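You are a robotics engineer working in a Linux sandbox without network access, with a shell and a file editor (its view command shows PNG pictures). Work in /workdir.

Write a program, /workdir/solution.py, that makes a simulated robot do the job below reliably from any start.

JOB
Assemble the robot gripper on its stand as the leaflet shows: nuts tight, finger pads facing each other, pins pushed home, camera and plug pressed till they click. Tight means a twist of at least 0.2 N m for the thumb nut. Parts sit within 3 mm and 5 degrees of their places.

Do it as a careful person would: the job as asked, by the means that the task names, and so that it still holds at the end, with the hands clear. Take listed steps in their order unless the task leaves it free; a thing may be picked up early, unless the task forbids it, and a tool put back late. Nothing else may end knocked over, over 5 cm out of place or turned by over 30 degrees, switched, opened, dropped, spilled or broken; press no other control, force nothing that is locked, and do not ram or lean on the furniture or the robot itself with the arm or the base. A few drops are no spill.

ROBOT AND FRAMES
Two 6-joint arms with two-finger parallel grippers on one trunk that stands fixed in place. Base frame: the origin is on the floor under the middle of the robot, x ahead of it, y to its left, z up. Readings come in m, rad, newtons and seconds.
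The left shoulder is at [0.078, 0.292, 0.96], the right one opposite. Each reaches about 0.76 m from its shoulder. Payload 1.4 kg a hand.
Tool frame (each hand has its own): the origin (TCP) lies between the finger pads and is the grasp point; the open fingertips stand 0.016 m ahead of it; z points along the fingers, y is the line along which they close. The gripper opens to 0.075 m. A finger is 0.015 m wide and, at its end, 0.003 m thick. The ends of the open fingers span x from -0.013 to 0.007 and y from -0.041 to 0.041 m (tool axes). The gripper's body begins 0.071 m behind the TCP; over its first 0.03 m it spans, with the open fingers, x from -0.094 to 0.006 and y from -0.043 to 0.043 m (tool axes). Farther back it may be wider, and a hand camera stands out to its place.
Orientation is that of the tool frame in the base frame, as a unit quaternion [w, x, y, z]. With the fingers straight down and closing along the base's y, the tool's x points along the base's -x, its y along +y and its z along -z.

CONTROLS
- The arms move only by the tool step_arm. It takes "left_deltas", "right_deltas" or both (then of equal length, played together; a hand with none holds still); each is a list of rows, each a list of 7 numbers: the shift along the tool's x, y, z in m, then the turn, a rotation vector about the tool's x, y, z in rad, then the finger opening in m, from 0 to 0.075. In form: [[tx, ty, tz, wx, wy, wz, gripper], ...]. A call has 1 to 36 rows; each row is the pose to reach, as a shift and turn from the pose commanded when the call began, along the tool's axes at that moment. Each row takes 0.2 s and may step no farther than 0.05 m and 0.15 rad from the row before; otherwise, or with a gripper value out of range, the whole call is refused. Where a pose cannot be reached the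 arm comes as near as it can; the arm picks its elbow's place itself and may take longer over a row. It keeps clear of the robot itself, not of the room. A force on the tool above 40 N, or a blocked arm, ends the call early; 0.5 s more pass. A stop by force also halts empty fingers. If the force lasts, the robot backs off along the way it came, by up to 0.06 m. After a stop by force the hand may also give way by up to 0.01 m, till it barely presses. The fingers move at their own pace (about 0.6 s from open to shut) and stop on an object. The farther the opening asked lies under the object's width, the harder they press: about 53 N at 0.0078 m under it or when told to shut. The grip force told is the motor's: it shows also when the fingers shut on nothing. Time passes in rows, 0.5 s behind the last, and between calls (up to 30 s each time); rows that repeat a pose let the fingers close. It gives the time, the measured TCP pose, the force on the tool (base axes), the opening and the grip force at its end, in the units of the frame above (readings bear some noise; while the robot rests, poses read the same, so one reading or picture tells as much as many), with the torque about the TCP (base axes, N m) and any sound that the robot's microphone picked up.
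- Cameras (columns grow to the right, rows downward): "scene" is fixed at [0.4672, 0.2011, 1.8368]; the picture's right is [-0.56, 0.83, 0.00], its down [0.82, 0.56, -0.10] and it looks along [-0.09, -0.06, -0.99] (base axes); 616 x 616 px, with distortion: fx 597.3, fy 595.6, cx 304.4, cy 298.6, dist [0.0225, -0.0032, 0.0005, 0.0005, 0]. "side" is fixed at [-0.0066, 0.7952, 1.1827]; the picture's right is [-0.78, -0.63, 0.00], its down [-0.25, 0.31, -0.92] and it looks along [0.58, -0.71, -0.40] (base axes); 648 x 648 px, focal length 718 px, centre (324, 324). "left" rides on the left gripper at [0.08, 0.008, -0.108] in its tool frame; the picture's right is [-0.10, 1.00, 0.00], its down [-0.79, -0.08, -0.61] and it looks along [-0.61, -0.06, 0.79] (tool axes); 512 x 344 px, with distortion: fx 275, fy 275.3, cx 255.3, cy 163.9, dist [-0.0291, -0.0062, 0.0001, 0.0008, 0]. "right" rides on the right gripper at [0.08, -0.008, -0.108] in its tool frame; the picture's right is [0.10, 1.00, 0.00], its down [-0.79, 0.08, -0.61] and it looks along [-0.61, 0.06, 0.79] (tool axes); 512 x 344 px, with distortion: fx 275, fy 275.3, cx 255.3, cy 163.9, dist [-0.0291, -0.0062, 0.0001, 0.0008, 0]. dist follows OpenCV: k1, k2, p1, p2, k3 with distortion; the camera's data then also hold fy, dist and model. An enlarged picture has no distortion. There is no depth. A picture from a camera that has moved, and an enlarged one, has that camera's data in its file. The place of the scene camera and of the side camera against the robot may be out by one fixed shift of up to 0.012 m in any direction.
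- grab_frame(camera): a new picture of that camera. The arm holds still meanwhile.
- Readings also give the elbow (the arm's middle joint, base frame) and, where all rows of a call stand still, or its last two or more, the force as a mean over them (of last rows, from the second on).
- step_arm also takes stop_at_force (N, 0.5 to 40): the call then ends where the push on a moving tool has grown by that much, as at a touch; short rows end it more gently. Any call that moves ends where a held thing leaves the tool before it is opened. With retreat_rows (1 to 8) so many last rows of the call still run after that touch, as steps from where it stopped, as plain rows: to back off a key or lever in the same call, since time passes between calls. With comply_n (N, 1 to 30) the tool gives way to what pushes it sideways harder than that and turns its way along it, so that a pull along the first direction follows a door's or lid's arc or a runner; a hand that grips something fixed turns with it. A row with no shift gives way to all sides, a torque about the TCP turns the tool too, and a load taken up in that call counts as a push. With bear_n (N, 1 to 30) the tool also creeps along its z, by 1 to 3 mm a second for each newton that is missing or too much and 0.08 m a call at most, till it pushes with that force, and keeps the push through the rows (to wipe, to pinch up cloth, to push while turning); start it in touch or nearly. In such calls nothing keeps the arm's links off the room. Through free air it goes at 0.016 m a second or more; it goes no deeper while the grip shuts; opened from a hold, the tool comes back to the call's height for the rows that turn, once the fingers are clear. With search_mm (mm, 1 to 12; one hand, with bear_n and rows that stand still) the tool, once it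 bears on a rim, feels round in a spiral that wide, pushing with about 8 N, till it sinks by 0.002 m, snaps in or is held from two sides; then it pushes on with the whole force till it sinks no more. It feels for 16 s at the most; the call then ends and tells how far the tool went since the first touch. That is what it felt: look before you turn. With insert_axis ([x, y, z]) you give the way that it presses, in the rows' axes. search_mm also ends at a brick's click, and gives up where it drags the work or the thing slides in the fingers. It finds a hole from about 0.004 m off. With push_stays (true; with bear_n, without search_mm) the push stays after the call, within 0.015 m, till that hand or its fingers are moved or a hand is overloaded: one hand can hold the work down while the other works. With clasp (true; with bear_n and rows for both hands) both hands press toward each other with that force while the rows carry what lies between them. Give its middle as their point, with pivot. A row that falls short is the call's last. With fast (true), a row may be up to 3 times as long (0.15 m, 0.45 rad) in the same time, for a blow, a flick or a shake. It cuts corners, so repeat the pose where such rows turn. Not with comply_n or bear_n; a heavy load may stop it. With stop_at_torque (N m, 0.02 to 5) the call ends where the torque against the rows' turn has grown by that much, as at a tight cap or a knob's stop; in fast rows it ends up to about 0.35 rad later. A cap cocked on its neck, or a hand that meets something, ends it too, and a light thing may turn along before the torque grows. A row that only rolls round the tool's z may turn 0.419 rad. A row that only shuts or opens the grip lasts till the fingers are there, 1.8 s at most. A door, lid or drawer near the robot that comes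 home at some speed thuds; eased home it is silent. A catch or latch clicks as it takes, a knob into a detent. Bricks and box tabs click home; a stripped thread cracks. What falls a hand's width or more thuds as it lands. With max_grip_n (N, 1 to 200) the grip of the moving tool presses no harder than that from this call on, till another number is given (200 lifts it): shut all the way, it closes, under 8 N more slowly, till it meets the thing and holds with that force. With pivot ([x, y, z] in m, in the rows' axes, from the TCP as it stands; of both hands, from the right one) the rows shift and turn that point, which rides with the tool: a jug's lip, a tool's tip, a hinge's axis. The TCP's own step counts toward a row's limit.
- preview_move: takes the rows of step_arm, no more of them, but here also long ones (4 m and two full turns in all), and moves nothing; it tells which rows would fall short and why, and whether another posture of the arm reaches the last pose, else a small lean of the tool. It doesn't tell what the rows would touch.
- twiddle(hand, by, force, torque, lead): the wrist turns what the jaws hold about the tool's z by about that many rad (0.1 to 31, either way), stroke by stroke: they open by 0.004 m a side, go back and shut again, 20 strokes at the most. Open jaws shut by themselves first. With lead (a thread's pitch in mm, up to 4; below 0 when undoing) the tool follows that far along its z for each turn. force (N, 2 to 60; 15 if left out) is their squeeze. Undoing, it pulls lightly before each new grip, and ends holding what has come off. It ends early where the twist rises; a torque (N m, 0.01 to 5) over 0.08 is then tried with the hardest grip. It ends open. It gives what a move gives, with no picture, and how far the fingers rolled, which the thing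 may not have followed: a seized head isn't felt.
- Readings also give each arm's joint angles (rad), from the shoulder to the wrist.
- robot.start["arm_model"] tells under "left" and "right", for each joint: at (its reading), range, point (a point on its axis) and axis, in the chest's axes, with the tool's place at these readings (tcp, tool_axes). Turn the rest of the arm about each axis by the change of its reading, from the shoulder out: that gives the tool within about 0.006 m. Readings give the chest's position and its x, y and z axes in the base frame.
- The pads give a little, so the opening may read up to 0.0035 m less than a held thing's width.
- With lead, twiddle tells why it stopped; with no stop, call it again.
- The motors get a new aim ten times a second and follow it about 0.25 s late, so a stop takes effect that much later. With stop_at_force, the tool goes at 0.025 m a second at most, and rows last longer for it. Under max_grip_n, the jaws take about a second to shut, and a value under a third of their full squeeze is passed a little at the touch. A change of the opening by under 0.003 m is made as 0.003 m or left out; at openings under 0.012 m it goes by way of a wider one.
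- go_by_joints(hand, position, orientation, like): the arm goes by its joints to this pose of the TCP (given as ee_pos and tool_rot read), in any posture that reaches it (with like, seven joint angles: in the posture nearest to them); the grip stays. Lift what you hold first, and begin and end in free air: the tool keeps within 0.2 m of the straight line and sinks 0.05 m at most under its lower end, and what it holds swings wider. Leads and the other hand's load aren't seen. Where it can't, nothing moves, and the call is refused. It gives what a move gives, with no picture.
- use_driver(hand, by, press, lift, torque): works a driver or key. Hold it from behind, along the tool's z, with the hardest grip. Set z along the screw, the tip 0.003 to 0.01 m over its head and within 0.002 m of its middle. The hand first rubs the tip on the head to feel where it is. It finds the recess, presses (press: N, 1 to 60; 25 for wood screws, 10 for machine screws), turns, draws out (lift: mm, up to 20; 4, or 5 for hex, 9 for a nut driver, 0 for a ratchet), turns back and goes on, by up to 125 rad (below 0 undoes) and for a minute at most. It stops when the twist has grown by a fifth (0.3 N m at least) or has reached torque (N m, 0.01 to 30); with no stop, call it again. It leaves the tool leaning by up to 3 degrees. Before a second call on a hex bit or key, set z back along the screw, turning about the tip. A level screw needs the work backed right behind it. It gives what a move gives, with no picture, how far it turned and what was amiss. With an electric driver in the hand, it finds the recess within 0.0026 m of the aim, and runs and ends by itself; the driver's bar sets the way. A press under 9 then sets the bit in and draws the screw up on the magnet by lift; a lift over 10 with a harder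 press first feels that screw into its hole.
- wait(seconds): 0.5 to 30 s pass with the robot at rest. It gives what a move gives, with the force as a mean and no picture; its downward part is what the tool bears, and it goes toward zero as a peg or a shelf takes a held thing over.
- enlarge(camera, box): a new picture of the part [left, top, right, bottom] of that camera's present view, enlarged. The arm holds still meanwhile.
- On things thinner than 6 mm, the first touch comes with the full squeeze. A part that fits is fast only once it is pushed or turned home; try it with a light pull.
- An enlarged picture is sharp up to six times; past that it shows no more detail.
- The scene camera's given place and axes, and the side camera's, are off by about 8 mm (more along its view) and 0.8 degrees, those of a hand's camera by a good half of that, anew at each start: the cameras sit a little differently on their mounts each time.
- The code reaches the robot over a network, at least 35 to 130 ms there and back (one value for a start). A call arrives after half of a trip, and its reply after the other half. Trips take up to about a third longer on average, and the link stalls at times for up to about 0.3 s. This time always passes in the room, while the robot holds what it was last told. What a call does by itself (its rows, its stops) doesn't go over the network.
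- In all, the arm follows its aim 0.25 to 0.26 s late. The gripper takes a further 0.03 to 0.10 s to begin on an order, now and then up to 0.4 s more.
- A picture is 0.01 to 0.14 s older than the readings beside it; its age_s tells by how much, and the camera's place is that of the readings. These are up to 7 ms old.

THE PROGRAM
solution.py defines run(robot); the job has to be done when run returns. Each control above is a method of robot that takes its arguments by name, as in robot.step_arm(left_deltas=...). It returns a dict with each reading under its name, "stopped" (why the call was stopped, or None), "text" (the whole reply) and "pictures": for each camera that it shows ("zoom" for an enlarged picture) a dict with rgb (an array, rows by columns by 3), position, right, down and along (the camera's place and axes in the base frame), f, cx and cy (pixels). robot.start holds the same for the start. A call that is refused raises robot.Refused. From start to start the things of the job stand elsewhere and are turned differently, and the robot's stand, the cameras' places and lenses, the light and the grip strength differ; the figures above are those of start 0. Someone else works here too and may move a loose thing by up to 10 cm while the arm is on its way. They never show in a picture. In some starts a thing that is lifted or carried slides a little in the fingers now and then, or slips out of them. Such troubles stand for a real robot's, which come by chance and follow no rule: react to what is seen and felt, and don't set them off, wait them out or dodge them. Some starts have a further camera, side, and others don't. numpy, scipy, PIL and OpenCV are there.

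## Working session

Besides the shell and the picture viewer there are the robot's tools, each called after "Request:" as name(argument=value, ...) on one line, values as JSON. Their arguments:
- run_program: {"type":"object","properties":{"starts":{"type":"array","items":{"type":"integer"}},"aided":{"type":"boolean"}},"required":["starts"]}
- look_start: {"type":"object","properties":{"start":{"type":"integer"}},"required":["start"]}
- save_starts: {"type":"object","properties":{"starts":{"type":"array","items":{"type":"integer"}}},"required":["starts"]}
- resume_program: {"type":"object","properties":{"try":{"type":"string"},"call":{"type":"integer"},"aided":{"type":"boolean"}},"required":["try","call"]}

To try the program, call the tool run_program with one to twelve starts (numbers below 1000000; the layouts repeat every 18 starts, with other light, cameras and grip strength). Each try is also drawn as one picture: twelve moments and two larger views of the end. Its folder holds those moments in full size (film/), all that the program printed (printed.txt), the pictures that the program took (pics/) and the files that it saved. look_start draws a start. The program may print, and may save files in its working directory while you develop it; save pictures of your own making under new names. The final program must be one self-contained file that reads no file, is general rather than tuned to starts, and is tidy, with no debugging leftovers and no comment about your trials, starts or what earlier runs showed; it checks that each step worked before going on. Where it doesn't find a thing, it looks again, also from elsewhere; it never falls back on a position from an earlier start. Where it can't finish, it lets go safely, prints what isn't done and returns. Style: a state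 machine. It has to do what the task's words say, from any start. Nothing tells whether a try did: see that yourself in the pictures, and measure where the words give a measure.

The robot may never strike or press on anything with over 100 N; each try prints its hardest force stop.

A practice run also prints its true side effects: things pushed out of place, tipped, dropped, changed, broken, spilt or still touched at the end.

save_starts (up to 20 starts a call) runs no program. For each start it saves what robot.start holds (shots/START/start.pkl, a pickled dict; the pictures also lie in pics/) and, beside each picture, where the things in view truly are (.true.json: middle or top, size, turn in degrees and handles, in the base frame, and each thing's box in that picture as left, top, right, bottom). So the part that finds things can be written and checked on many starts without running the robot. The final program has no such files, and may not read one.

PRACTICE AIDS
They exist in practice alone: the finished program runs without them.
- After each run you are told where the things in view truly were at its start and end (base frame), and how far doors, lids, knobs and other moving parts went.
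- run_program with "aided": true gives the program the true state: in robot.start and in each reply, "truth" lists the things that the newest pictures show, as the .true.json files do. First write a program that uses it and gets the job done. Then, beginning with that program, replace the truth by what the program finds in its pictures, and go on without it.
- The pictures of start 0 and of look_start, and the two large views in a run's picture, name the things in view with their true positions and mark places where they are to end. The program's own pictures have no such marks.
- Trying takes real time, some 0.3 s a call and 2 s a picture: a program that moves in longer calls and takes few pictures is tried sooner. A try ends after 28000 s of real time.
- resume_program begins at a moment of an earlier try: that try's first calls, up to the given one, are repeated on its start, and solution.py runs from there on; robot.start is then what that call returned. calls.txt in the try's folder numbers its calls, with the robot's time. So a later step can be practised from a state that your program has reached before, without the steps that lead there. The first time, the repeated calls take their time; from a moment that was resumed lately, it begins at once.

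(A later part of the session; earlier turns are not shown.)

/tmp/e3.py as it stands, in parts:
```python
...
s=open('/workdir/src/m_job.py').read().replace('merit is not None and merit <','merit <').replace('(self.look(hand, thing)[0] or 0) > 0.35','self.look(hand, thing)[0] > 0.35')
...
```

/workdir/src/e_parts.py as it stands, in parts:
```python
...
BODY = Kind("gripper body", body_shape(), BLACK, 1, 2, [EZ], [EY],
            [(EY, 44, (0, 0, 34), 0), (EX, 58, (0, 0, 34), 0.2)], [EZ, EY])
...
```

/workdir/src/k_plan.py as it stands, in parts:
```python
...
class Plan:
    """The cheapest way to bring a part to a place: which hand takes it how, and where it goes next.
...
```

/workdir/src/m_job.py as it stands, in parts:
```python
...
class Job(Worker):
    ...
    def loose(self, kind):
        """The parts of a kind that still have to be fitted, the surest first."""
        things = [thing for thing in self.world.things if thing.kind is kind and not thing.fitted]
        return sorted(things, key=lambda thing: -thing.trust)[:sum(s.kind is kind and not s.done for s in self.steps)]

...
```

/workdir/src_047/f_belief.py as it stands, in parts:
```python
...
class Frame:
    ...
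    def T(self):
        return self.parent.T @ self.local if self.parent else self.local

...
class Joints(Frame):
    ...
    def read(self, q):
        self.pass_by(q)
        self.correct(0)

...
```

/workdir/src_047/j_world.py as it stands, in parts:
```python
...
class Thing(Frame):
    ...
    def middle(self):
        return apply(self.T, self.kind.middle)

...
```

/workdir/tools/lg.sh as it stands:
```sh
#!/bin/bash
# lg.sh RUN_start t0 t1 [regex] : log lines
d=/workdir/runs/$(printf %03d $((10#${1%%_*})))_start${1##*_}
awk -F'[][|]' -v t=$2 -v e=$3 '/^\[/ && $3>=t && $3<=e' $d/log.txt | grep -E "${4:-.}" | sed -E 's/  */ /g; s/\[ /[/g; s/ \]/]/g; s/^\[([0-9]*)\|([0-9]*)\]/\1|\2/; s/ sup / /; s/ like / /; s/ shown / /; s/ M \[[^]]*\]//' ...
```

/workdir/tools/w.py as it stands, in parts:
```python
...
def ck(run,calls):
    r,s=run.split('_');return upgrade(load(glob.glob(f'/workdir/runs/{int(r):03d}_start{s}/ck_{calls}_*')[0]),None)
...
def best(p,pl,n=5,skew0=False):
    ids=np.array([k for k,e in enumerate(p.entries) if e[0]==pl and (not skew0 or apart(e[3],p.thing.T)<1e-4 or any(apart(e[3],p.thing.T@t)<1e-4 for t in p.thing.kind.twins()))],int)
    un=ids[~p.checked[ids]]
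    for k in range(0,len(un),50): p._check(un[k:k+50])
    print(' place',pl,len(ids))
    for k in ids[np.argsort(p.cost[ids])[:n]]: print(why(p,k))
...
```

```bash
cd /workdir; cat src/k_plan.py
```

```text
# ---------------------------------------------------------------- planning

GAP = 3.5 * MM


def shifted(way, T):
    return pose(way) @ T


def crowding(clearances, wanted):
    """What it costs to come as near as that to hard things and to piles."""
    hard, piles = clearances[:2]
    return (2 * ramp(hard, wanted, 0) ** 2 + 30 * ramp(hard, 1.5 * MM, -2 * MM) ** 2 + np.where(hard < -2 * MM, 1e3, 0)
            + 2 * ramp(piles, wanted, 0) ** 2 + 12 * ramp(piles, 0, -0.01) + 10 * ramp(piles, -0.01, -0.05))


def strain(room):
    """What it costs to come as near as that to the arm's limits."""
    return np.where(room > 0.04, 1.2 * ramp(room, 0.25, 0.04) ** 2 + 4 * ramp(room, 0.1, 0.04) ** 2, 1e3)


def route(world, hand, goal, opening=0.0):
    """The corners of a clear way through the joints' space to some joint readings."""
    load = hand.held and apply(hand.held.local, hand.held.shape.cloud[::2])

    def leg(a, b):
        if (key := (a.tobytes(), b.tobytes())) not in legs:
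            postures = hand.spaced([a, b], 0.015)
            hard, piles, top = world.clearance(*hand.balls(postures, max(opening, hand.opening), load), hand.held)
            costs = 1 + 6 * crowding((np.minimum(hard, top), piles), 0.03)
            if hand.held:
                costs += 3 * ~world.room.on_bench(hand.kinematics.frames(postures)[-1][:, :3, 3], 0.04)
            legs[key] = 0.015 * costs.sum()
        return legs[key]

    def ways_out(q):
        fold = np.array([q[0], *folded(0)[1:5], q[5]])
        lifted, room = hand.kinematics.solve(np.array([pose(EZ * h) for h in (0.04, 0.1)]) @ hand.kinematics.frames(q)[-1])
        ways = [[]] + [[q + s * (fold - q)] for s in (0.25, 0.5, 1)]
        return ways + [[lifted[0]] + way for way in ways[:3]] * bool(room[0] > 0.02) + [[lifted[1]]] * bool(room[1] > 0.02)

    legs, best = {}, (np.inf, None)
    paths = [[hand.q, *out, *back[::-1], goal] for out in ways_out(hand.q) for back in ways_out(goal)]
    tips = [hand.kinematics.frames(np.array(path))[-1][:, :3, 3] for path in paths]
    lengths = [np.linalg.norm(np.diff(tip, axis=0), axis=1).sum() for tip in tips]
    for k in np.argsort(lengths):
        cost = 0.0
        for a, b in zip(paths[k], paths[k][1:]):
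            cost += leg(a, b) if max(cost, lengths[k]) < best[0] else np.inf
        best = min(best, (cost, paths[k]), key=lambda entry: entry[0])
    log('route', len(best[1]), f'{best[0]:.1f}')
    return best[1]


def view_posture(world, hand, target, distance, azimuth=None):
    """Joint readings from which the hand's camera has a point in view (along an azimuth, if given), and a cost."""
    aim = rot(EY * -20 * DEG) @ EZ
    R = np.array([hand_down(yaw * DEG) @ rot(EY * tilt * DEG)
                  for yaw in range(-180, 180, 15) for tilt in range(-30, 25, 10)])
    scales = np.repeat([1, 1.2, 1.45, 1.75], len(R))
    T = np.tile(np.eye(4), (len(scales), 1, 1))
    T[:, :3, :3] = np.tile(R, (4, 1, 1))
    sight = T[:, :3, :3] @ aim
    T[:, :3, 3] = target - sight * distance * scales[:, None] - T[:, :3, :3] @ hand.mount[:3, 3]
    q, room = hand.reach(T)
    cost = strain(room - 0.06) + 3 * (scales - 1) + 2 * (sight[:, 2] + 0.8) ** 2 + 0.1 * np.abs(q - hand.q).sum(1)
    if azimuth is not None:
        cost += 3 * np.linalg.norm(sight[:, :2] - 0.6 * rot(EZ * azimuth)[:2, 0], axis=1)
    order = np.argsort(cost)[:80]
    hard, piles, top = world.clearance(*hand.balls(q[order], OPEN))
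    cost = cost[order] + 3 * crowding((np.minimum(hard - 0.02, top - 0.05), piles), 0.04)
    return q[order[cost.argmin()]], cost.min()


def way_out(world, thing):
    """How to lift a part: straight up, or first along the bench if something stands over it."""
    X = apply(thing.T, thing.shape.cloud[::3])
    ways = np.array([rot(EZ * k * 30 * DEG) @ EX * far * MM for far in (0, 8, 16, 24, 32) for k in range(12 if far else 1)])
    paths = [[X + way * s + EZ * h * MM for s, h in ((0.5, 4), (1, 4), (1, 15), (1, 25), (1, 35))] for way in ways]
    hard = world.clearance(np.reshape(paths, (len(ways), -1, 3)), 0.0, thing)[0]
    return ways[np.argmin(np.linalg.norm(ways, axis=1) / 0.01 + 20 * ramp(hard, 3 * MM, -6 * MM))] + EZ * 0.035


def span(shape, T):
    """The opening that takes in what lies between the jaws of a shape with the pose T in the tool's frame."""
    x, y, z = apply(T, shape.cloud).T / MM
    within = (z < TIP + 1) & (x < 9) & (x > np.interp(-z, -JAW_LEVELS[:, 0], JAW_LEVELS[:, 1]) - 3)
    return 2 * np.abs(y[within]).max(initial=0) * MM


class Grasps:
    """Ways to hold a part: the tool's pose in its frame, the width, the way to draw back, a cost."""

    def __init__(self, kind, rows):
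        self.pose, self.width, self.cost = (np.array(column) for column in zip(*rows))
        clouds = [apply(inv(G), kind.shape.cloud) for G in self.pose]
        nearest = np.array([X[np.abs(X[:, 0]) < 0.03, 2].min(initial=0.01) for X in clouds])
        self.back = ((TIP + 14) * MM - nearest).clip(0, 0.06)
        self.balls = np.array([apply(G, GRIPPER.balls(w + 2 * GAP)[:, :3]) for G, w, _ in rows], np.float32)
        self.radii = GRIPPER.balls(OPEN)[:, 3]


@functools.lru_cache(None)
def ways_to_hold(kind):
    rows = []
    for axis, width, middle, dislike in kind.grips:
        snug, wide = GRIPPER.balls((width + 2) * MM), GRIPPER.jaws((width + 14) * MM)
        for y in (axis, -axis):
            for turn in np.arange(36) * 10 * DEG:
                z = rot(y * turn) @ (EX if axis[2] else -EZ)
                grip = pose(np.array(middle) * MM, np.stack([np.cross(y, z), y, z], 1))
                for depth in (3.5, 5, 7, 10, 13):
                    G = grip @ pose((EZ * (depth - TIP) - EX) * MM)
                    if (kind.shape.distance(apply(G, snug[:, :3])) - 1.5 * snug[:, 3]).min() > 0.3 * MM:
                        cramped = ramp(kind.shape.distance(apply(G, wide)).min(), 6.5 * MM, 0)
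                        rows.append((G, width * MM, dislike + 1.2 * ramp(depth, 11, 3) ** 2 + 8 * cramped ** 2))
    return rows


def on_edge(kind, T):
    """Poses, tipped about a closing axis, from which a part that is let go settles into its rest T."""
    X = apply(T, kind.shape.cloud)
    foot, poses = X[X[:, 2] < BENCH + MM] - apply(T, kind.middle), []
    for way in [sign * grip[0] for grip in kind.grips for sign in (1, -1)]:
        if (foot @ np.cross(T[:3, :3] @ way, EZ)).max() > -0.55 * foot[0, 2]:
            U = T @ turned(way * 14 * DEG, kind.middle)
            poses.append(shifted(EZ * (BENCH - apply(U, kind.shape.cloud)[:, 2].min()), U))
    return poses


class Place:
    """Where a part may be taken or left: poses that come to the same, the way out, what to do there, costs.

    It can also be left in one of the `tipped` poses, but does not stay so.
    """

    def __init__(self, poses, out, turns=(), push=0.0, cost=0.0, tipped=()):
        self.poses, self.steady, self.out, self.turns, self.push = [*poses, *tipped], len(poses), out, turns, push
        self.costs = np.append(np.broadcast_to(cost, len(poses)), [np.max(cost) + 3] * len(tipped))

    def tool_poses(self, T, G, back):
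        """The tool at the place, on the way out with the part, drawn back without it, and turned."""
        at, drawn = T @ G, np.array(G)
        drawn[..., :3, 3] -= G[..., :3, 2] * np.asarray(back)[..., None]
        return np.stack([at, shifted(self.out, at), T @ drawn] + [T @ turned(EZ * a) @ G for a in self.turns], -3)


class Plan:
    """The cheapest way to bring a part to a place: which hand takes it how, and where it goes next.

    Where no grasp suits both ends, the part is set down once or twice on the way and taken anew. `ghosts` will
    be there by the time the part goes in; with `aside` it is set down first, out of their way.
    """

    def __init__(self, world, thing, step, banned=(), ghosts=(), aside=False):
        self.world, self.thing, self.step, self.banned, self.ghosts, self.aside = world, thing, step, banned, ghosts, aside
        self.places, self.entries, self.cost, self.checked = [], [], np.zeros(0), np.zeros(0, bool)
        holder = next((hand for hand in world.hands if hand.held is thing), None)
        present = [(inv(thing.local), holder.opening + MM, 0)] if holder else []
        self.grasps = Grasps(thing.kind, ways_to_hold(thing.kind) + present)
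        if holder:
            self.places.append(None)
            self.entries.append((0, world.hands.index(holder), len(self.grasps.pose) - 1, thing.T, True))
            self.cost, self.checked = np.zeros(1), np.ones(1, bool)
        elif thing.parent:
            self._add([step.place()])
        else:
            round_from_above = thing.kind.spin == 0 and abs(thing.T[2, 2]) > 0.9
            skews = np.array([0] if round_from_above else [0, 8, -8, 16, -16, 28, -28, 40, -40])
            T = thing.T @ turned(EZ * math.atan2(-thing.T[2, 0], thing.T[2, 1]) * (thing.kind.spin == 0))
            poses = [turned(EZ * skew * DEG, thing.middle) @ T @ twin for skew in skews for twin in thing.kind.twins()]
            self._add([Place(poses, way_out(world, thing), cost=np.repeat(skews, len(poses) // len(skews)) ** 2 / 80)])
        self._add([step.place()])
        self.total, chain = self._search()
        for places in self._rests() if self.total > 6 and (holder or not thing.parent) else ():
            self._add(places)
            self.total, chain = self._search()
            if self.total < 25:
                break
        if chain:
            (_, hand, grasp, start, _), (place, _, _, self.end, _) = self.entries[chain[0]], self.entries[chain[1]]
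            self.hand, self.final, self.skew = world.hands[hand], place == 1, inv(thing.T) @ start
            self.grasp, self.width, self.back = self.grasps.pose[grasp], self.grasps.width[grasp], self.grasps.back[grasp]

    def _add(self, places):
        grasps, costs = self.grasps, [self.cost]
        for place in places:
            for n, (T, extra) in enumerate(zip(place.poses, place.costs)):
                down = -grasps.pose[:, :3, 2] @ T[2, :3]
                ids = np.flatnonzero((down > -0.1) & (np.abs(grasps.pose[:, :3, 1] @ T[2, :3]) < 0.75))
                floor = min(BENCH - T[2, 3], (self.thing.shape.cloud @ T[2, :3]).min())
                top = (grasps.balls[ids] @ T[2, :3].astype(np.float32) - grasps.radii).min(1) - floor
                ids, top = ids[top > 0.4 * MM], top[top > 0.4 * MM]
                if not len(ids):
                    continue
                poses = place.tool_poses(T, grasps.pose[ids], grasps.back[ids])
                base = (extra + grasps.cost[ids] / 2 + 0.6 * ramp(top, 3 * MM, 0) ** 2
                        + (8 if place.turns else 0.8) * (1 - down[ids]) + 6 * (grasps.pose[ids, :3, 1] @ T[2, :3]) ** 2)
                for k, hand in enumerate(self.world.hands):
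                    q, room = hand.reach(poses)
                    cost = base + strain(room.min(1)) * (8 if place.turns else 3 if place.push else 1)
                    cost += 8 * ramp(q[..., 2].min(1) - hand.kinematics.crook, 0.55, 0.33) ** 2
                    if place.push:
                        cost += 4 * ramp(place.push * hand.lever(q[:, 0], T), 0.5 * WRIST, 2.5 * WRIST)
                    for other, tool in self.banned:
                        alike = np.abs(poses[:, 0, :3] - tool[:3]) < [0.3, 0.3, 0.3, 0.03]
                        cost += 3 * (other is hand) * alike.all((1, 2))
                    self.entries += [(len(self.places), k, g, T, n < place.steady) for g in ids[cost < 100]]
                    costs.append(cost[cost < 100])
            self.places.append(place)
        self.cost = np.concatenate(costs)
        self.checked = np.concatenate([self.checked, np.zeros(len(self.cost) - len(self.checked), bool)])

    def _rests(self):
        """Free places on the bench to set the part down in, in batches that lie ever more within both hands' reach.

        In the last batch the part may be set down tipped, which lets the hand turn it farther.
        """
        world, kind, room = self.world, self.thing.kind, self.world.room
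        cells = room.cells[::5, ::5]
        spots = apply(room.T, cells).reshape(-1, 3)
        free = np.minimum(*world.clearance(spots[:, None] + EZ * [[0.01], [0.04]], 0.0, self.thing, 0.08)[:2])
        beside = np.abs(cells.reshape(-1, 3)[:, :2] - [0, -0.025]) - [0.09, 0.075]
        free = np.minimum(free, np.linalg.norm(beside.clip(0), axis=1) + 0.01) - ~room.on_bench(spots, 0.008)
        inland = cells[..., 1].ravel() - room.low[1]
        near, far = np.sort([np.linalg.norm((spots - hand.kinematics.foot)[:, :2], axis=1) for hand in world.hands], 0)
        options = []
        for up in kind.set_downs:
            upright = abs(up[2]) == 1
            for k in range(1 if upright and not kind.spin else 12 // (kind.spin if upright else 1)):
                yaw = heading(room.T[:3, 0]) + k * 30 * DEG
                X = apply(kind.resting(up, yaw, (0, 0)), kind.shape.cloud) @ room.T[:3, :2]
                footprint = np.zeros((21, 21), np.uint8)
                footprint[tuple(np.round(X.T / (5 * room.CELL) + 10).astype(int))] = 1
                fit = cv2.erode(free.reshape(cells.shape[:2]), footprint).ravel()
                brink = ramp(inland + X[:, 1].min() - X[:, 1].mean(), 0.06, 0.0)
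                worth = fit.clip(None, 0.05) - 0.3 * (np.abs(near - 0.35) - 0.07).clip(0) - (fit < 0.005)
                options.append((up, yaw, worth, brink))
        for weight, tipping in ((0.1, False), (0.4, False), (1.0, False), (0.3, True)):
            places = []
            for up, yaw, worth, brink in options:
                left = worth - weight * (far - 0.45).clip(0)
                for caution in (0.03, 0) * 4:
                    if worth[best := (left - caution * brink).argmax()] > -0.5:
                        T, way = kind.resting(up, yaw, spots[best]), np.linalg.norm(spots - spots[best], axis=1)
                        poses = [T @ twin for twin in kind.twins()]
                        tipped = [U for T in poses if tipping for U in on_edge(kind, T)]
                        places.append(Place(poses, EZ * 0.035, cost=2 + 1.5 * brink[best] ** 2, tipped=tipped))
                        left[way < 0.05] = worth[way < 0.015] = -1
            yield places

    def _search(self):
        """Find the cheapest chain of entries, checking for room only those that promise to be part of it."""
        if not self.entries:
            return np.inf, None
        place, hand, grasp = np.array([entry[:3] for entry in self.entries]).T
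        hold, steady = hand * len(self.grasps.pose) + grasp, np.array([entry[4] for entry in self.entries])
        for _ in range(400):
            resting, rounds = np.where(np.arange(len(self.places)) == 0, 0, np.inf), []
            for k in range(3 if len(self.places) > 2 else 1):
                taken, held = np.where(steady, resting[place] + self.cost, np.inf), np.full(hold.max() + 1, np.inf)
                np.minimum.at(held, hold, taken)
                left, resting = held[hold] + self.cost, np.full(len(self.places), np.inf)
                np.minimum.at(resting, place, left)
                resting[:2 if self.aside and k == 0 else 1] = np.inf
                rounds.append((resting[1], taken, left))
            last = int(np.argmin([entry[0] for entry in rounds]))
            if rounds[last][0] > 60:
                break
            chain, at = [], 1
            for _, taken, left in rounds[last::-1]:
                leave = np.where(place == at, left, np.inf).argmin()
                take = np.where(hold == hold[leave], taken, np.inf).argmin()
                chain, at = [take, leave] + chain, place[take]
            if self.checked[chain].all():
                return rounds[last][0], chain
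            for k, entry in enumerate(chain):
                if not self.checked[entry]:
                    rivals = np.flatnonzero((place == place[entry]) & ~self.checked)
                    rivals = rivals[np.argsort(rounds[k // 2][2][rivals] if k % 2 else self.cost[rivals])[:8]]
                    self._check(np.union1d(rivals, entry))
        return np.inf, None

    def _unseen(self, hand, T, tool):
        """The share of the part at T that other things hide from the hand's camera."""
        solids = [solid for thing in (*self.world.things, *self.ghosts) if thing is not self.thing
                  and np.linalg.norm(thing.middle - T[:3, 3]) < 0.15 for solid in moved(thing.shape.solids, thing.T)]
        return hidden(apply(T, self.thing.shape.cloud[::3]), (tool @ hand.mount)[:3, 3], solids).mean()

    def _at_seat(self, hand, T, tool, width):
        """What it costs if the camera sees the part poorly as it goes in, or if the jaws would pinch another too."""
        out, camera = pose(self.places[1].out * 0.8), (tool @ hand.mount)[:3, 3]
        end_on, from_below = unit(apply(inv(T), camera) - self.thing.kind.middle)[2], camera[2] < T[2, 3]
        jaws = apply(tool, GRIPPER.jaws(width - MM))
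        pinched = self.world.clearance(jaws[None], 0.0, self.thing, ghosts=self.ghosts)[0][0] < 0
        return 8 * self._unseen(hand, out @ T, out @ tool) + 2 * ramp(end_on, 0.96, 0.995) + 2 * from_below + 1e3 * pinched

    def _check(self, ids):
        balls, shape = [], self.thing.shape
        for k in ids:
            place, hand, grasp, T, _ = self.entries[k]
            hand, opening = self.world.hands[hand], self.grasps.width[grasp] + 2 * GAP
            poses = self.places[place].tool_poses(T, self.grasps.pose[grasp], self.grasps.back[grasp])
            poses = np.concatenate([poses, [between(poses[0], other, 0.4) for other in poses[1:]]])
            if place == 0:
                opening += max(span(shape, inv(poses[0]) @ self.thing.T) - span(shape, inv(poses[0]) @ T), 0)
                self.cost[k] += 1e3 * (opening > OPEN) + 3 * self._unseen(hand, T, poses[2])
            balls.append(hand.balls(hand.reach(poses)[0], opening, at=poses))
            if place == 1:
                self.cost[k] += self._at_seat(hand, T, poses[0], self.grasps.width[grasp])
            if place > 1:
                spot = apply(T, self.thing.shape.cloud)
                self.cost[k] += crowding(self.world.clearance(spot[None], 6 * MM, self.thing), 0.01)[0]
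                self.cost[k] += 1e3 * (not self.world.room.on_bench(spot, 0.005).all())
        ghosts = () if self.aside and place == 0 else self.ghosts
        clear = self.world.clearance(np.concatenate([X for X, _ in balls]), balls[0][1], self.thing, ghosts=ghosts)
        turning = place == 1 and len(self.step.turns) > 0
        self.cost[ids] += crowding([d.reshape(len(ids), -1).min(1) for d in clear], 0.009) * (1 + 2 * turning)
        self.checked[ids] = True
```

```bash
cd /workdir; ls runs/048_start170 | head -50; cat tools/w.py; W=200 tools/lg.sh 48_170 644 720 | head -70
```

```text
calls.txt
ck_173_choose.pkl
ck_210_choose.pkl
ck_234_choose.pkl
ck_281_choose.pkl
ck_325_choose.pkl
ck_343_choose.pkl
ck_362_choose.pkl
ck_375_choose.pkl
ck_388_choose.pkl
ck_401_choose.pkl
ck_413_choose.pkl
ck_425_choose.pkl
ck_437_choose.pkl
ck_449_choose.pkl
ck_462_choose.pkl
ck_474_choose.pkl
ck_486_choose.pkl
ck_499_choose.pkl
ck_512_choose.pkl
ck_524_choose.pkl
ck_538_choose.pkl
ck_550_choose.pkl
ck_562_choose.pkl
ck_574_choose.pkl
ck_586_choose.pkl
ck_596_end.pkl
film
film.png
log.txt
moves.pkl
ov
pics
printed.txt
solution.py
import sys; sys.path.insert(0,'/workdir/tools')
def log(*a): pass
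exec(open('/workdir/tools/dev.py').read())
src=open('/workdir/src/z_dev.py').read();exec(src[src.index('def upgrade'):src.index('def run(')])
def ck(run,calls):
    r,s=run.split('_');return upgrade(load(glob.glob(f'/workdir/runs/{int(r):03d}_start{s}/ck_{calls}_*')[0]),None)
def chain_of(p):
    tot,chain=p._search();print('total',round(tot,1))
    for k in chain or []: print(why(p,k), 'at',p.entries[k][3][:3,3],'up',p.entries[k][3][2,:3].round(1))
def best(p,pl,n=5,skew0=False):
    ids=np.array([k for k,e in enumerate(p.entries) if e[0]==pl and (not skew0 or apart(e[3],p.thing.T)<1e-4 or any(apart(e[3],p.thing.T@t)<1e-4 for t in p.thing.kind.twins()))],int)
    un=ids[~p.checked[ids]]
    for k in range(0,len(un),50): p._check(un[k:k+50])
    print(' place',pl,len(ids))
    for k in ids[np.argsort(p.cost[ids])[:n]]: print(why(p,k))
def last(run,k=-2):
    r,s=run.split('_')
    fs=sorted(glob.glob(f'/workdir/runs/{int(r):03d}_start{s}/ck_*'),key=lambda f:int(f.split('ck_')[1].split('_')[0]))
    job=upgrade(load(fs[k]),None);w=job.world
    [w.room.explain(t.shape,t.T) for t in w.things if t.trust>SURE]
    return job,w
def moves(run):
    r,s=run.split('_');f=open(f'/workdir/runs/{int(r):03d}_start{s}/moves.pkl','rb');L={}
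    while True:
        try: m=pickle.load(f);L[m['call']]=m
        except EOFError: return L
def after(run,call):
    r,s=run.split('_');ns=sorted(int(f.split('ck_')[1].split('_')[0]) for f in glob.glob(f'/workdir/runs/{int(r):03d}_start{s}/ck_*'))
    return ck(run,min(n for n in ns if n>=call))
def near(run,call,job=None):
    job=job or after(run,call);w=job.world;m=moves(run)[call];h=w.hands[m['hand']=='right'];h.joints.read(m['q'])
    X,r=h.balls(m['q'][None],m['o'],at=h.tool.T[None]);X=X[0]
    print(run,call,'q',m['q'],'aim-q',((m['aims'][-1]-m['q'])*1e3).round());print(h.tool.T[:3])
    print([(t.kind.name,round(float((d:=t.shape.distance(apply(inv(t.T),X))-r).min())*1e3,1),int(d.argmin())) for t in w.things if (t.shape.distance(apply(inv(t.T),X))-r).min()<0.03],'top',round((X[:,2]-r).min()-BENCH,4),(X[:,2]-r).argmin(),[round(float((d-r).min()),3) for d in w.room.distances(X)],round((to_trunk(X)-r).min(),3))
    return job
def pic(f):
    from PIL import Image
    j=json.load(open(f[:-3]+'json'));j['rgb']=np.array(Image.open(f).convert('RGB'));return Picture(j)
def picture_at(run,call):
    L=[l.split() for l in open(f'/workdir/runs/{run}/calls.txt')]
    n=sum(1 for l in L if l[0].isdigit() and int(l[0])<=call and l[3] in('enlarge','grab_frame'))
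    fs=sorted((f for f in glob.glob(f'/workdir/runs/{run}/pics/*.png') if '/000_' not in f),key=lambda f:int(f.split('/')[-1].split('_')[0]))
    return pic(fs[n-1])
334|644 fit#188 scene camera13 0.71 0.98 254 sur 0 z5.9 d [-0. 0.1 0. -0. 0.1 0.1] sd 0.5 0.4
334|646 PLAN gripper body left 0.2 True take [0.485 0.122 -0.866] leave [-0.003 -0.5 -0.866] [0.483 0.122 0.784]
334|646 STATE take
334|646 route 3 0.5
335|651 mv l 11 [-165.4 280.4 -4.6 -8.9 -20.6 -11.3 74.] F [-6.4, -0.4, -0.2] o 74.5 0.1 
337|654 fit#189 left jaws 0.82 0.00 258 sur 0 z1.5 d [-0. -0. 0.1 -0. -0. -0.] sd 0.2 0.2
338|656 examine gripper body 0.68 sur 6 0.70 [-1.1 0. 0.7 -0.1 0.1 -0.2]
338|657 fit#190 left body2 0.68 0.99 564 sur 6 z2.4 d [-2.1 0.7 -0.1 -0. 0.1 -0.] sd 1.3 0.2
339|659 mv l 3 [12.4 -0.5 58.4 0.3 1. 0.1 74.] F [-5.4, -0.5, 0.0] o 74.5 0.0 
340|661 fit#191 left body2 0.11 0.59 585 sur 0 z1.9 d [0.2 0.1 -0.2 0. -0.1 -0.1] sd 0.9 0.2
340|661 STATE back_off
341|663 mv l 7 [-8. -3.9 -74.4 -0.1 -0.1 -0.1 74.] F [4.6, 0.4, -0.3] o 74.5 0.0 
342|665 examine gripper body 0.08 sur 1 0.37 [1.8 30.5 -0.8 -1.5 -0.2 179.3]
343|668 fit#192 left body2 0.42 0.93 633 sur 5 z1.9 d [-16.5 -0.4 0.2 -0.8 0.7 0.1] sd 21.3 5.1
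343|668 STATE choose
344|671 fit#193 scene body2 0.24 0.75 156 sur 2 z5.6 d [1.1 -0.2 0.1 -0.1 -0. 0.] sd 1.3 0.5
348|682 cand scene 
349|684 fit#194 scene tray4 0.68 1.00 629 sur 0 z5.0 d [-0.1 -0. -0.3 0. -0.1 0.] sd 0.4 0.1
350|686 fit#195 scene pin5 0.67 0.93 128 sur 0 z5.9 d [-0. 0. 0. 0. 0. 0.1] sd 0.4 0.5
351|688 fit#196 scene pin6 0.65 0.93 128 sur 0 z6.0 d [-0. -0. -0. 0. 0. 0.1] sd 0.4 0.4
352|690 fit#197 scene nut7 0.85 1.00 136 sur 0 z5.9 d [0. 0. -0. 0. -0. -0.] sd 0.4 2.5
353|693 fit#198 scene holder8 0.69 1.00 186 sur 0 z5.9 d [-0. 0. -0.1 0. 0. 0.] sd 0.4 0.4
354|694 fit#199 scene nut9 0.68 0.60 129 sur 0 z5.9 d [-0. 0. -0. 0. 0. -0.] sd 0.4 2.3
354|694 fit#200 scene plug10 0.48 0.82 112 sur 0 z5.9 d [0. -0. 0. -0. -0. -0.] sd 0.5 0.7
355|697 fit#201 scene finger11 0.55 0.81 81 sur 0 z5.9 d [0. -0. 0. 0. -0. -0.] sd 0.4 0.2
356|699 fit#202 scene finger12 0.58 1.00 303 sur 0 z5.9 d [-0. 0. 0. 0. 0. 0.] sd 0.4 0.3
357|701 fit#203 scene camera13 0.67 1.00 86 sur 0 z5.9 d [0. -0. -0. 0. 0. 0.] sd 0.4 0.4
357|704 PLAN gripper body left 33.7 True take [0.749 0.191 -0.634] leave [-0.005 -0.766 -0.642] [0.483 0.122 0.784]
357|704 STATE take
357|704 route 3 0.2
358|709 mv l 6 [33.2 38.2 13.7 -0.1 -20.7 0. 51.] F [-3.0, -1.0, 0.7] o 50.4 0.1 
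360|712 fit#204 left jaws 0.72 0.00 258 sur 1 z1.9 d [0.1 -0. -0.1 0. -0. 0.] sd 0.2 0.2
361|714 examine gripper body 0.42 sur 4 0.68 [-15.8 0.5 -0.1 -0.4 -0.6 179.4]
362|716 fit#205 left body2 0.71 1.00 546 sur 3 z1.8 d [0.4 -0. -1.5 0.1 -0.1 -0.] sd 21.3 5.1
362|716 STATE choose
363|719 fit#206 scene body2 0.70 0.72 1041 sur 4 z5.6 d [-1.2 -0.1 0.4 -0.3 -0.2 0.1] sd 1.4 0.4
```

```bash
cd /workdir; export OMP_NUM_THREADS=1; cat > /tmp/a.py <<'E'
exec(open('/workdir/tools/w.py').read())
job=ck('48_170',375);w=job.world
b=job.loose(BODY)[0]
print(b.T.round(3), b.middle, w.room.T.round(3), w.room.low, w.room.high)
for h in w.hands: print(h.kinematics.foot, np.linalg.norm((b.middle-h.kinematics.foot)[:2]))
step=[s for s in job.steps if not s.done][0]
p=Plan(w,b,step,job.banned);print(p.total)
best(p,0,10)
for t in w.things: print(t.kind.name,t.middle.round(3),round(t.trust,2),t.fitted)
E
python3 /tmp/a.py; cat src/e_parts.py | sed -n 1,400p | grep -n "BODY" ; cat tools/dev.py | grep -n "def why" -A18
```

```text
[[-0.974  0.228 -0.001  0.66 ]
 [-0.228 -0.974 -0.004  0.44 ]
 [-0.002 -0.004  1.     0.72 ]
 [ 0.     0.     0.     1.   ]] [0.66  0.439 0.753] [[-0.007  1.     0.     0.484]
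 [-1.    -0.007  0.     0.122]
 [ 0.     0.     1.     0.72 ]
 [ 0.     0.     0.     1.   ]] [-0.365 -0.183] [0.561 0.257]
[0.06  0.3   0.919] 0.616361670136942
[ 0.06  -0.3    0.919] 0.9523864521134754
inf
 place 0 316
   pl0 left cost 1032.2 g 0.0 z [ 0.63  0.15 -0.76] room 0.37 hard -14.0 room pile 141.0 top 20.3
   pl0 left cost 1032.2 g 0.0 z [ 0.63  0.15 -0.76] room 0.37 hard -14.0 room pile 141.0 top 20.3
   pl0 left cost 1032.2 g 0.0 z [ 0.63  0.15 -0.76] room 0.38 hard -14.0 room pile 141.0 top 22.6
   pl0 left cost 1032.2 g 0.0 z [ 0.63  0.15 -0.76] room 0.38 hard -14.0 room pile 141.0 top 22.6
   pl0 left cost 1032.3 g 0.0 z [ 0.49  0.12 -0.86] room 0.17 hard -18.0 room pile 141.0 top 22.4
   pl0 left cost 1032.3 g 0.0 z [ 0.49  0.12 -0.86] room 0.17 hard -18.0 room pile 141.0 top 22.4
   pl0 left cost 1032.3 g 0.0 z [ 0.75  0.18 -0.64] room 0.51 hard -10.0 room pile 141.0 top 19.5
   pl0 left cost 1032.3 g 0.0 z [ 0.75  0.18 -0.64] room 0.51 hard -10.0 room pile 141.0 top 19.5
   pl0 left cost 1032.3 g 0.0 z [ 0.75  0.18 -0.64] room 0.51 hard -10.0 room pile 141.0 top 21.4
   pl0 left cost 1032.3 g 0.0 z [ 0.75  0.18 -0.64] room 0.51 hard -10.0 room pile 141.0 top 21.4
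stand [0.484 0.122 0.762] 1.3 True
camera bracket [0.456 0.122 0.779] 1.3 True
gripper body [0.66  0.439 0.753] 1.41 False
spacer plate [0.483 0.122 0.768] 1.3 True
tray [0.533 0.323 0.726] 1.12 False
lock pin [ 0.559 -0.019  0.727] 1.19 False
lock pin [ 0.487 -0.037  0.727] 1.61 False
thumb nut [0.453 0.24  0.733] 1.48 False
holder [ 0.507 -0.124  0.726] 0.53 False
thumb nut [0.378 0.036 0.733] 1.81 False
link plug [ 0.537 -0.176  0.727] 0.79 False
padded finger [0.558 0.093 0.754] 0.87 False
padded finger [0.461 0.323 0.754] 0.42 False
wrist camera [0.435 0.409 0.736] 0.21 False
118:BODY = Kind("gripper body", body_shape(), BLACK, 1, 2, [EZ], [EY],
132:LOOKALIKES = [[BRACKET], [BODY], [TRAY, SPACER], [CAMERA], [PIN], [HOLDER, NUT], [PLUG], [FINGER]]
62:def why(p,k):
63-    place,hand,grasp,T=p.entries[k][:4];w=p.world;h=w.hands[hand];g=p.grasps
64-    poses=p.places[place].tool_poses(T,g.pose[grasp],g.back[grasp]);q,room=h.reach(poses)
65-    X,r=h.balls(q,g.width[grasp]+2*GAP,at=poses);c=w.clearance(X,r,p.thing)
66-    flat=X.reshape(-1,3);R=np.tile(r,len(X));who=[((t.shape.distance(apply(inv(t.T),flat))-R).min(),t.kind.name) for t in w.things if t is not p.thing]+[((w.room.distances(flat)[0]-R).min(),'room')]
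67-    return f'   pl{place} {h.name} cost {p.cost[k]:.1f} g {g.cost[grasp]:.1f} z {poses[0,:3,2].round(2)} room {room.min():.2f} hard {c[0].min()*1e3:.1f} {min(who)[1]} pile {c[1].min()*1e3:.1f} top {c[2].min()*1e3:.1f}'
68:def why_all(p):
69-    for pl in (0,1):
70-        ids=np.array([k for k,e in enumerate(p.entries) if e[0]==pl],int)
71-        if len(ids):
72-            un=ids[~p.checked[ids]]
73-            for k in range(0,len(un),50): p._check(un[k:k+50])
74-            print('  n',len(ids),'ok',(p.cost[ids]<20).sum(),why(p,ids[p.cost[ids].argmin()]))
75-        else: print('  none',pl)
```

View /workdir/runs/048_start170/film.png

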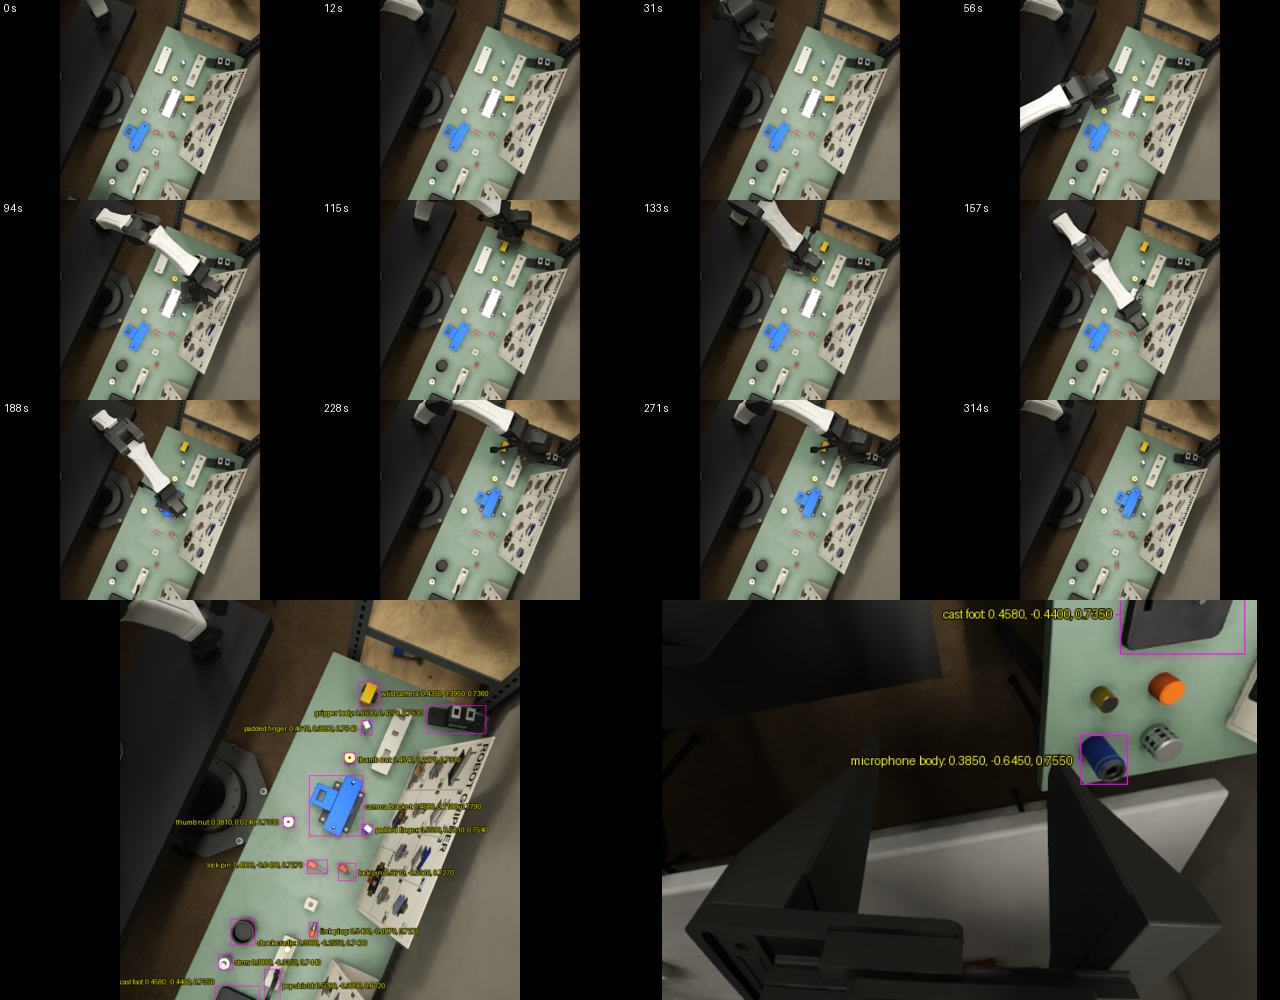

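```bash
cd /workdir; cat src/i_room.py; sed -n 60,135p src/e_parts.py
```

```text
# ---------------------------------------------------------------- the room

class Room:
    """The bench and whatever stands on or round it that is not a known thing.

    Its frame lies on the bench top under the stand, with y toward the back. The leaflet leans back, and so do wide
    patches beside it that no camera has seen as bare bench. Whatever else hides the bench from the scene camera is a
    pile of voxels, from which each later view carves those that it looks through. Only dark piles count as tall,
    and none reaches far out over its foot.
    """

    CELL, VOXEL, LEAN, LEAFLET = 2 * MM, 8 * MM, 14 * DEG, 0.42
    LOW, SIZE = np.array([-0.72, -0.32, 0]), np.array([1.44, 0.68, 0.208])

    def __init__(self, stand, picture, camera):
        self.cells = self._grid(self.CELL, [1, 1, 0])[:, :, 0]
        self.voxels = self._grid(self.VOXEL, [1, 1, 1])
        self.T = stand
        self.T = stand @ turned(EZ * self._skew(picture, camera))
        self.eye = apply(inv(self.T), camera[:3, 3])
        self.floor = np.zeros(self.cells.shape[:2], bool)
        self.air = np.zeros(self.voxels.shape[:3], bool)
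        self.see(picture, camera)
        self.top, self.shaded = self.floor.copy(), np.zeros_like(self.floor)
        self.leaflet = self._leaflet()
        self.in_view = picture.inside(picture.pixels(apply(inv(camera) @ self.T, self.cells)), 2)
        bench = self._big(ndimage.binary_opening(self.floor, iterations=3), 2000)
        ranges = [self.cells[:, 0, 0][bench.sum(1) > 20], self.cells[0, :, 1][bench.sum(0) > 20]]
        self.low, self.high = np.array([(ticks.min(), ticks.max()) for ticks in ranges]).T
        self.maps = None

    def _grid(self, step, axes):
        ticks = [low + (np.arange(round(size / step)) + 0.5) * step if used else [0]
                 for low, size, used in zip(self.LOW, self.SIZE, axes)]
        return np.stack(np.meshgrid(*ticks, indexing="ij"), -1).astype(np.float32)

    @staticmethod
    def _light(picture, share):
        return picture.rgb.max(2) > share * picture.table[2]

    def _width(self, X, picture, camera, mask=None):
        """For points in the room's frame: how wide (m) the bare bench, or a mask, shows round each."""
        if mask is None:
            mask = cv2.medianBlur(picture.maps(1)[TABLE, BORDER:-BORDER, BORDER:-BORDER], 3) > 0.5
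        width = cv2.distanceTransform(mask.astype(np.uint8), cv2.DIST_L2, 3).clip(0, 99)
        C = apply(inv(camera) @ self.T, X)
        uv = picture.pixels(C)
        at = np.round(uv).clip(0, picture.size - 1).astype(int)
        return width[at[..., 1], at[..., 0]] * C[..., 2].clip(0) / picture.f * picture.inside(uv)

    @staticmethod
    def _big(mask, area):
        labels = ndimage.label(mask)[0]
        return (np.bincount(labels.ravel()) > area)[labels] & mask

    def _skew(self, picture, camera):
        """The direction of the bench's long edges."""
        bench = self._big(self._width(self.cells, picture, camera) > 0, 2000)
        rim = self.cells[bench & ~ndimage.binary_erosion(bench, iterations=2)]
        rim = rim[picture.inside(picture.pixels(apply(inv(camera) @ self.T, rim)), 8) & (rim[:, 1] < -0.08)]
        turns = np.arange(-12, 12.1, 0.25) * DEG
        counts = [np.histogram(rim @ rot(EZ * turn)[:, 1], np.arange(-0.5, 0, 4 * MM))[0].max() for turn in turns]
        return turns[np.argmax(counts)] if max(counts) > 100 else 0.0

    def see(self, picture, camera):
        self.floor |= self._width(self.cells, picture, camera) > 0
        self.air[~self.air] = self._width(self.voxels[~self.air], picture, camera) > 0.75 * self.VOXEL
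        high = ~self.air & (self.voxels[..., 2] > 0.065)
        self.air[high] = self._width(self.voxels[high], picture, camera, self._light(picture, 0.7)) > 0.75 * self.VOXEL
        self.maps = None

    def explain(self, shape, T):
        """A known thing accounts for the room it takes and for the bench that it hides from the scene camera."""
        T = inv(self.T) @ T
        near = np.linalg.norm(self.cells - T[:3, 3], axis=-1) < 0.2
        self.shaded[near] |= hidden(self.cells[near], self.eye, moved(shape.solids, T), None, 7 * MM)
        near = np.linalg.norm(self.voxels - T[:3, 3], axis=-1) < 0.15
        self.air[near] |= shape.distance(apply(inv(T), self.voxels[near])) < 12 * MM
        X = apply(T, shape.cloud)[:, :2]
        self.low, self.high = np.minimum(self.low, X.min(0) - 0.01), np.maximum(self.high, X.max(0) + 0.01)
        self.maps = None

    def _leaflet(self):
        """The cells that the leaflet behind the stand covers: its foot fills a gap of its width in the bare bench."""
        size, (u, v) = self.top.shape[::-1], self.cells[..., :2].transpose(2, 0, 1)
        behind, half, best = (np.abs(u) < 0.16) & (v > 0.06) & (v < 0.2), round(self.LEAFLET / 2 / self.CELL), (-np.inf,)
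        for turn in range(-4, 5):
            A = cv2.getRotationMatrix2D(tuple(np.argwhere(behind).mean(0)[::-1]), turn, 1)
            top = cv2.warpAffine(self.top.astype(np.float32), A, size)
            foot, around = (cv2.boxFilter(top, -1, (15 + rim, 2 * half + 1 + rim), normalize=False) for rim in (0, 10))
            scores = np.where(behind, around - 2.3 * foot, -np.inf)
            if scores.max() > best[0]:
                best = scores.max(), A, np.unravel_index(scores.argmax(), scores.shape)
        (_, A, (a, b)), cover = best, np.zeros(self.top.shape, np.uint8)
        cover[a - half:a + half + 1, b - 7:] = 1
        return cv2.warpAffine(cover, A, size, flags=cv2.WARP_INVERSE_MAP) > 0

    def _build(self):
        v = self.cells[..., 1]
        within = ((self.cells[..., :2] > self.low + 6 * MM) & (self.cells[..., :2] < self.high - 6 * MM)).all(-1)
        taken = (~ndimage.binary_opening(self.floor, iterations=2) | ~within) & (v > 0.05) & ~self.leaflet
        boards = self.leaflet | (cv2.morphologyEx(taken.astype(np.uint8), cv2.MORPH_OPEN, np.ones((101, 45))) > 0)
        to_boards = (ndimage.distance_transform_edt(~boards) - ndimage.distance_transform_edt(boards)) * self.CELL
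        piles = ~np.where(self.in_view, self.top, self.floor) & ~self.shaded & within & (v < v[self.leaflet].min() - 8 * MM)
        piles = self._big(ndimage.binary_opening(piles), 20)
        piles = ndimage.binary_dilation(piles, iterations=2)
        X = self.voxels[~self.air]
        shadows = self.eye + (X - self.eye) * self.eye[2] / (self.eye[2] - X[:, 2:])
        solid = ~self.air
        solid[~self.air] = ndimage.map_coordinates(piles, (shadows - self.LOW)[:, :2].T / self.CELL - 0.5, order=0)
        solid &= (ndimage.distance_transform_edt(~solid[..., :3].any(2)) * self.VOXEL < 0.05)[..., None]
        solid = np.pad(self._big(solid, 3), ((0, 0), (0, 0), (0, 6)))
        self.maps = to_boards, ndimage.distance_transform_edt(~solid) * self.VOXEL

    def seen_bare(self, X):
        at = (apply(inv(self.T), X) - self.LOW)[:, :2].T / self.CELL - 0.5
        return ndimage.map_coordinates(self.floor, at, order=0)

    def on_bench(self, X, margin=0.0):
        X = apply(inv(self.T), X)[..., :2]
        return ((X > self.low + margin) & (X < self.high - margin)).all(-1)

    def distances(self, X):
        """How far points are from the shelf, the wall, the leaflets and the unseen rest of the bench; and from piles."""
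        if self.maps is None:
            self._build()
        low, high, (to_boards, to_piles) = self.low, self.high, self.maps
        u, v, h = (X := apply(inv(self.T), X)).T
        ends = np.maximum(np.minimum(u - low[0], np.maximum(high[0] - u, h - 0.24)) + 0.018, low[1] - 0.03 - v)
        at = np.stack([u - self.LOW[0], v - h * math.tan(self.LEAN) - self.LOW[1]]) / self.CELL - 0.5
        boards = np.maximum(ndimage.map_coordinates(to_boards, at, order=0, mode="nearest"), h - 0.31)
        piles = ndimage.map_coordinates(to_piles, (X - self.LOW).T / self.VOXEL - 0.5, order=1, cval=0.2)
        return np.minimum(np.minimum(ends, high[1] + 0.01 - v), boards), piles - 2 * MM
    return shape.mark((26, 16), (0, -56, 10), BLUE)


def body_shape():
    shape = Shape(1.5).box((140, 44, 7.7), (0, 0, 3.85), BLACK, 6.2, 0.6)
    shape.hole(7.4, (-57, 0, 7.7), BLACK).hole(7.4, (57, 0, 7.7), BLACK)
    shape.box((57.6, 44, 42), (0, 0, 25), BLACK, fillet=3.8, ends=(0, 1))
    shape.patch((44.6, 20.7), (0, -22.1, 26.6), WHITE, FRONT).patch((44.6, 20.7), (0, 22.1, 26.6), WHITE, FRONT.T)
    for x in (-17, 17):
        shape.box((20.1, 29.9, 20), (x, 0, 56), METAL, fillet=0.3, creases=(0, 0.4, 0.3))
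        shape.mark((10.4, 14.6), (x, 0, 66), METAL)
        shape.hole(4.8, (x, -15, 57.1), METAL, R=FRONT).hole(4.8, (x, 15, 57.1), METAL, R=FRONT.T)
    return shape


def nut_shape():
    shape = Shape().rod(20, 0, 5, BRASS, ends=(0.5, 0), creases=(0.6, 0, 0)).hole(8, (0, 0, 0), BRASS, R=FRONT @ FRONT)
    return shape.rod(25.8, 5, 26, BRASS, ends=(0.5, 1), creases=(0.6, 0.6, 0)).hole(6.6, (0, 0, 26), BRASS)


def finger_shape():
    shape = Shape().box((9.8, 14, 20), (0, 0, 10), METAL, fillet=0.6, ends=(1, 0), creases=(0.2, 0, 0.2))
    shape.hole(5.8, (0, -7, 10), METAL, R=FRONT).hole(5.8, (0, 7, 10), METAL, R=FRONT.T)
    shape.box((13.8, 18.1, 48.4), (0, 0, 44.2), METAL, fillet=1.2, creases=(0.1, 0.5, 0.2))
    return shape.box((4, 16.3, 27), (7.9, 0, 53.5), BLUE, fillet=0.8)


def pin_shape():
    return Shape().box((15, 15, 22), (0, 0, 41), RED, fillet=2.5).rod(5, 0, 30, METAL, fillet=0.8, ends=(1, 0))


def camera_shape():
    shape = Shape().box((24.2, 14.2, 9), (0, 0, -4.5), BLACK, fillet=1.0, ends=(1, 0))
    shape.box((52.1, 32.1, 26), (0, 0, 13), YELLOW, 4, 1.2).hole(12.2, (15, 0, 26), YELLOW)
    return shape.rod(20, 26, 30.8, BLACK, at=(-11, 0), fillet=0.6)


def plug_shape():
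    shape = Shape().rod(9.9, 0, 8.5, METAL, fillet=0.8, ends=(1, 0)).rod(14.8, 8.5, 19.4, METAL, fillet=0.3)
    return shape.rod(14.2, 19.4, 32.9, ORANGE, fillet=3.2, ends=(0, 1))


def tray_shape():
    shape = Shape(1.5).box((170, 44, 12), (0, 0, 6), WHITE, 4, 0.6, **PLATE).mark((26, 16), (36, 0, 12), WHITE)
    return shape.mark((11.5, 15.5), (-66, 0, 12), WHITE).mark((11.5, 15.5), (-22, 0, 12), WHITE)


def holder_shape():
    return Shape().box((28, 28, 10), (0, 0, 5), WHITE, 4, **PLATE).hole(10.7, (0, 0, 10), WHITE)


STAND = Kind("stand", stand_shape(), METAL, 1, 2, [EZ])
TRAY = Kind("tray", tray_shape(), WHITE, 1, 1, [EZ])
HOLDER = Kind("holder", holder_shape(), WHITE, 1, 4, [EZ])
SPACER = Kind("spacer plate", spacer_shape(), WHITE, 1, 2, [EZ], [EY], [(EY, 44, (x, 0, 6), x / 40) for x in (0, 25, 47)])
BRACKET = Kind("camera bracket", bracket_shape(), BLUE, 1, 1, [EZ], [],
               [(EY, 44, (x, 0, 5), abs(x) / 15 - 2.6) for x in (-47, -40, 40, 47)]
               + [(EX, 52, (0, y, 5), 0.5) for y in (-38, -45)])
BODY = Kind("gripper body", body_shape(), BLACK, 1, 2, [EZ], [EY],
            [(EY, 44, (0, 0, 34), 0), (EX, 58, (0, 0, 34), 0.2)], [EZ, EY])
NUT = Kind("thumb nut", nut_shape(), BRASS, 2, 0, [EZ], [-EZ, EY], [(EX, 26, (0, 0, 16), 0)], [EZ, EY])
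ON_PAD = unit([-1, 0, 0.12])
FINGER = Kind("padded finger", finger_shape(), BLUE, 2, 1, [EZ, EY, -EY, EX], [-EZ, ON_PAD],
              [(EY, 18, (0, 0, 56), 0), (EX, 17, (1.5, 0, 57), 0.2)], [EZ, EY, -EY, EX, ON_PAD])
PIN = Kind("lock pin", pin_shape(), RED, 2, 4, [EY], [-EZ], [(EX, 15, (0, 0, 43), 0), (EZ, 52, (0, 0, 26), 3)])
ASLANT = [unit(up) for up in ((-0.17, 0, -1), (0, 1, 1), (0, -1, 1), (0.61, 0, 1), (-0.61, 0, 1))]
CAMERA = Kind("wrist camera", camera_shape(), YELLOW, 1, 1, [EY, -EY], [EZ, EX, -EX, *ASLANT],
              [(EX, 52, (0, 0, 13), 0), (EY, 32, (0, 0, 14), 0), (EZ, 40, (-7, 0, 11), 3)], [EY, -EY, EZ])
PLUG = Kind("link plug", plug_shape(), ORANGE, 1, 0, [EY], [EZ, -EZ],
            [(EX, 14.5, (0, 0, 22), 0), (EZ, 33, (0, 0, 16.5), 4)], [EY, EZ])
COLLAR = Shape().rod(20, 30.9, 31, METAL, ends=(0, 1), creases=(0, 1, 0))
OVER = turned(EX * math.pi, EZ * 15.5 * MM)
LOOKALIKES = [[BRACKET], [BODY], [TRAY, SPACER], [CAMERA], [PIN], [HOLDER, NUT], [PLUG], [FINGER]]
```

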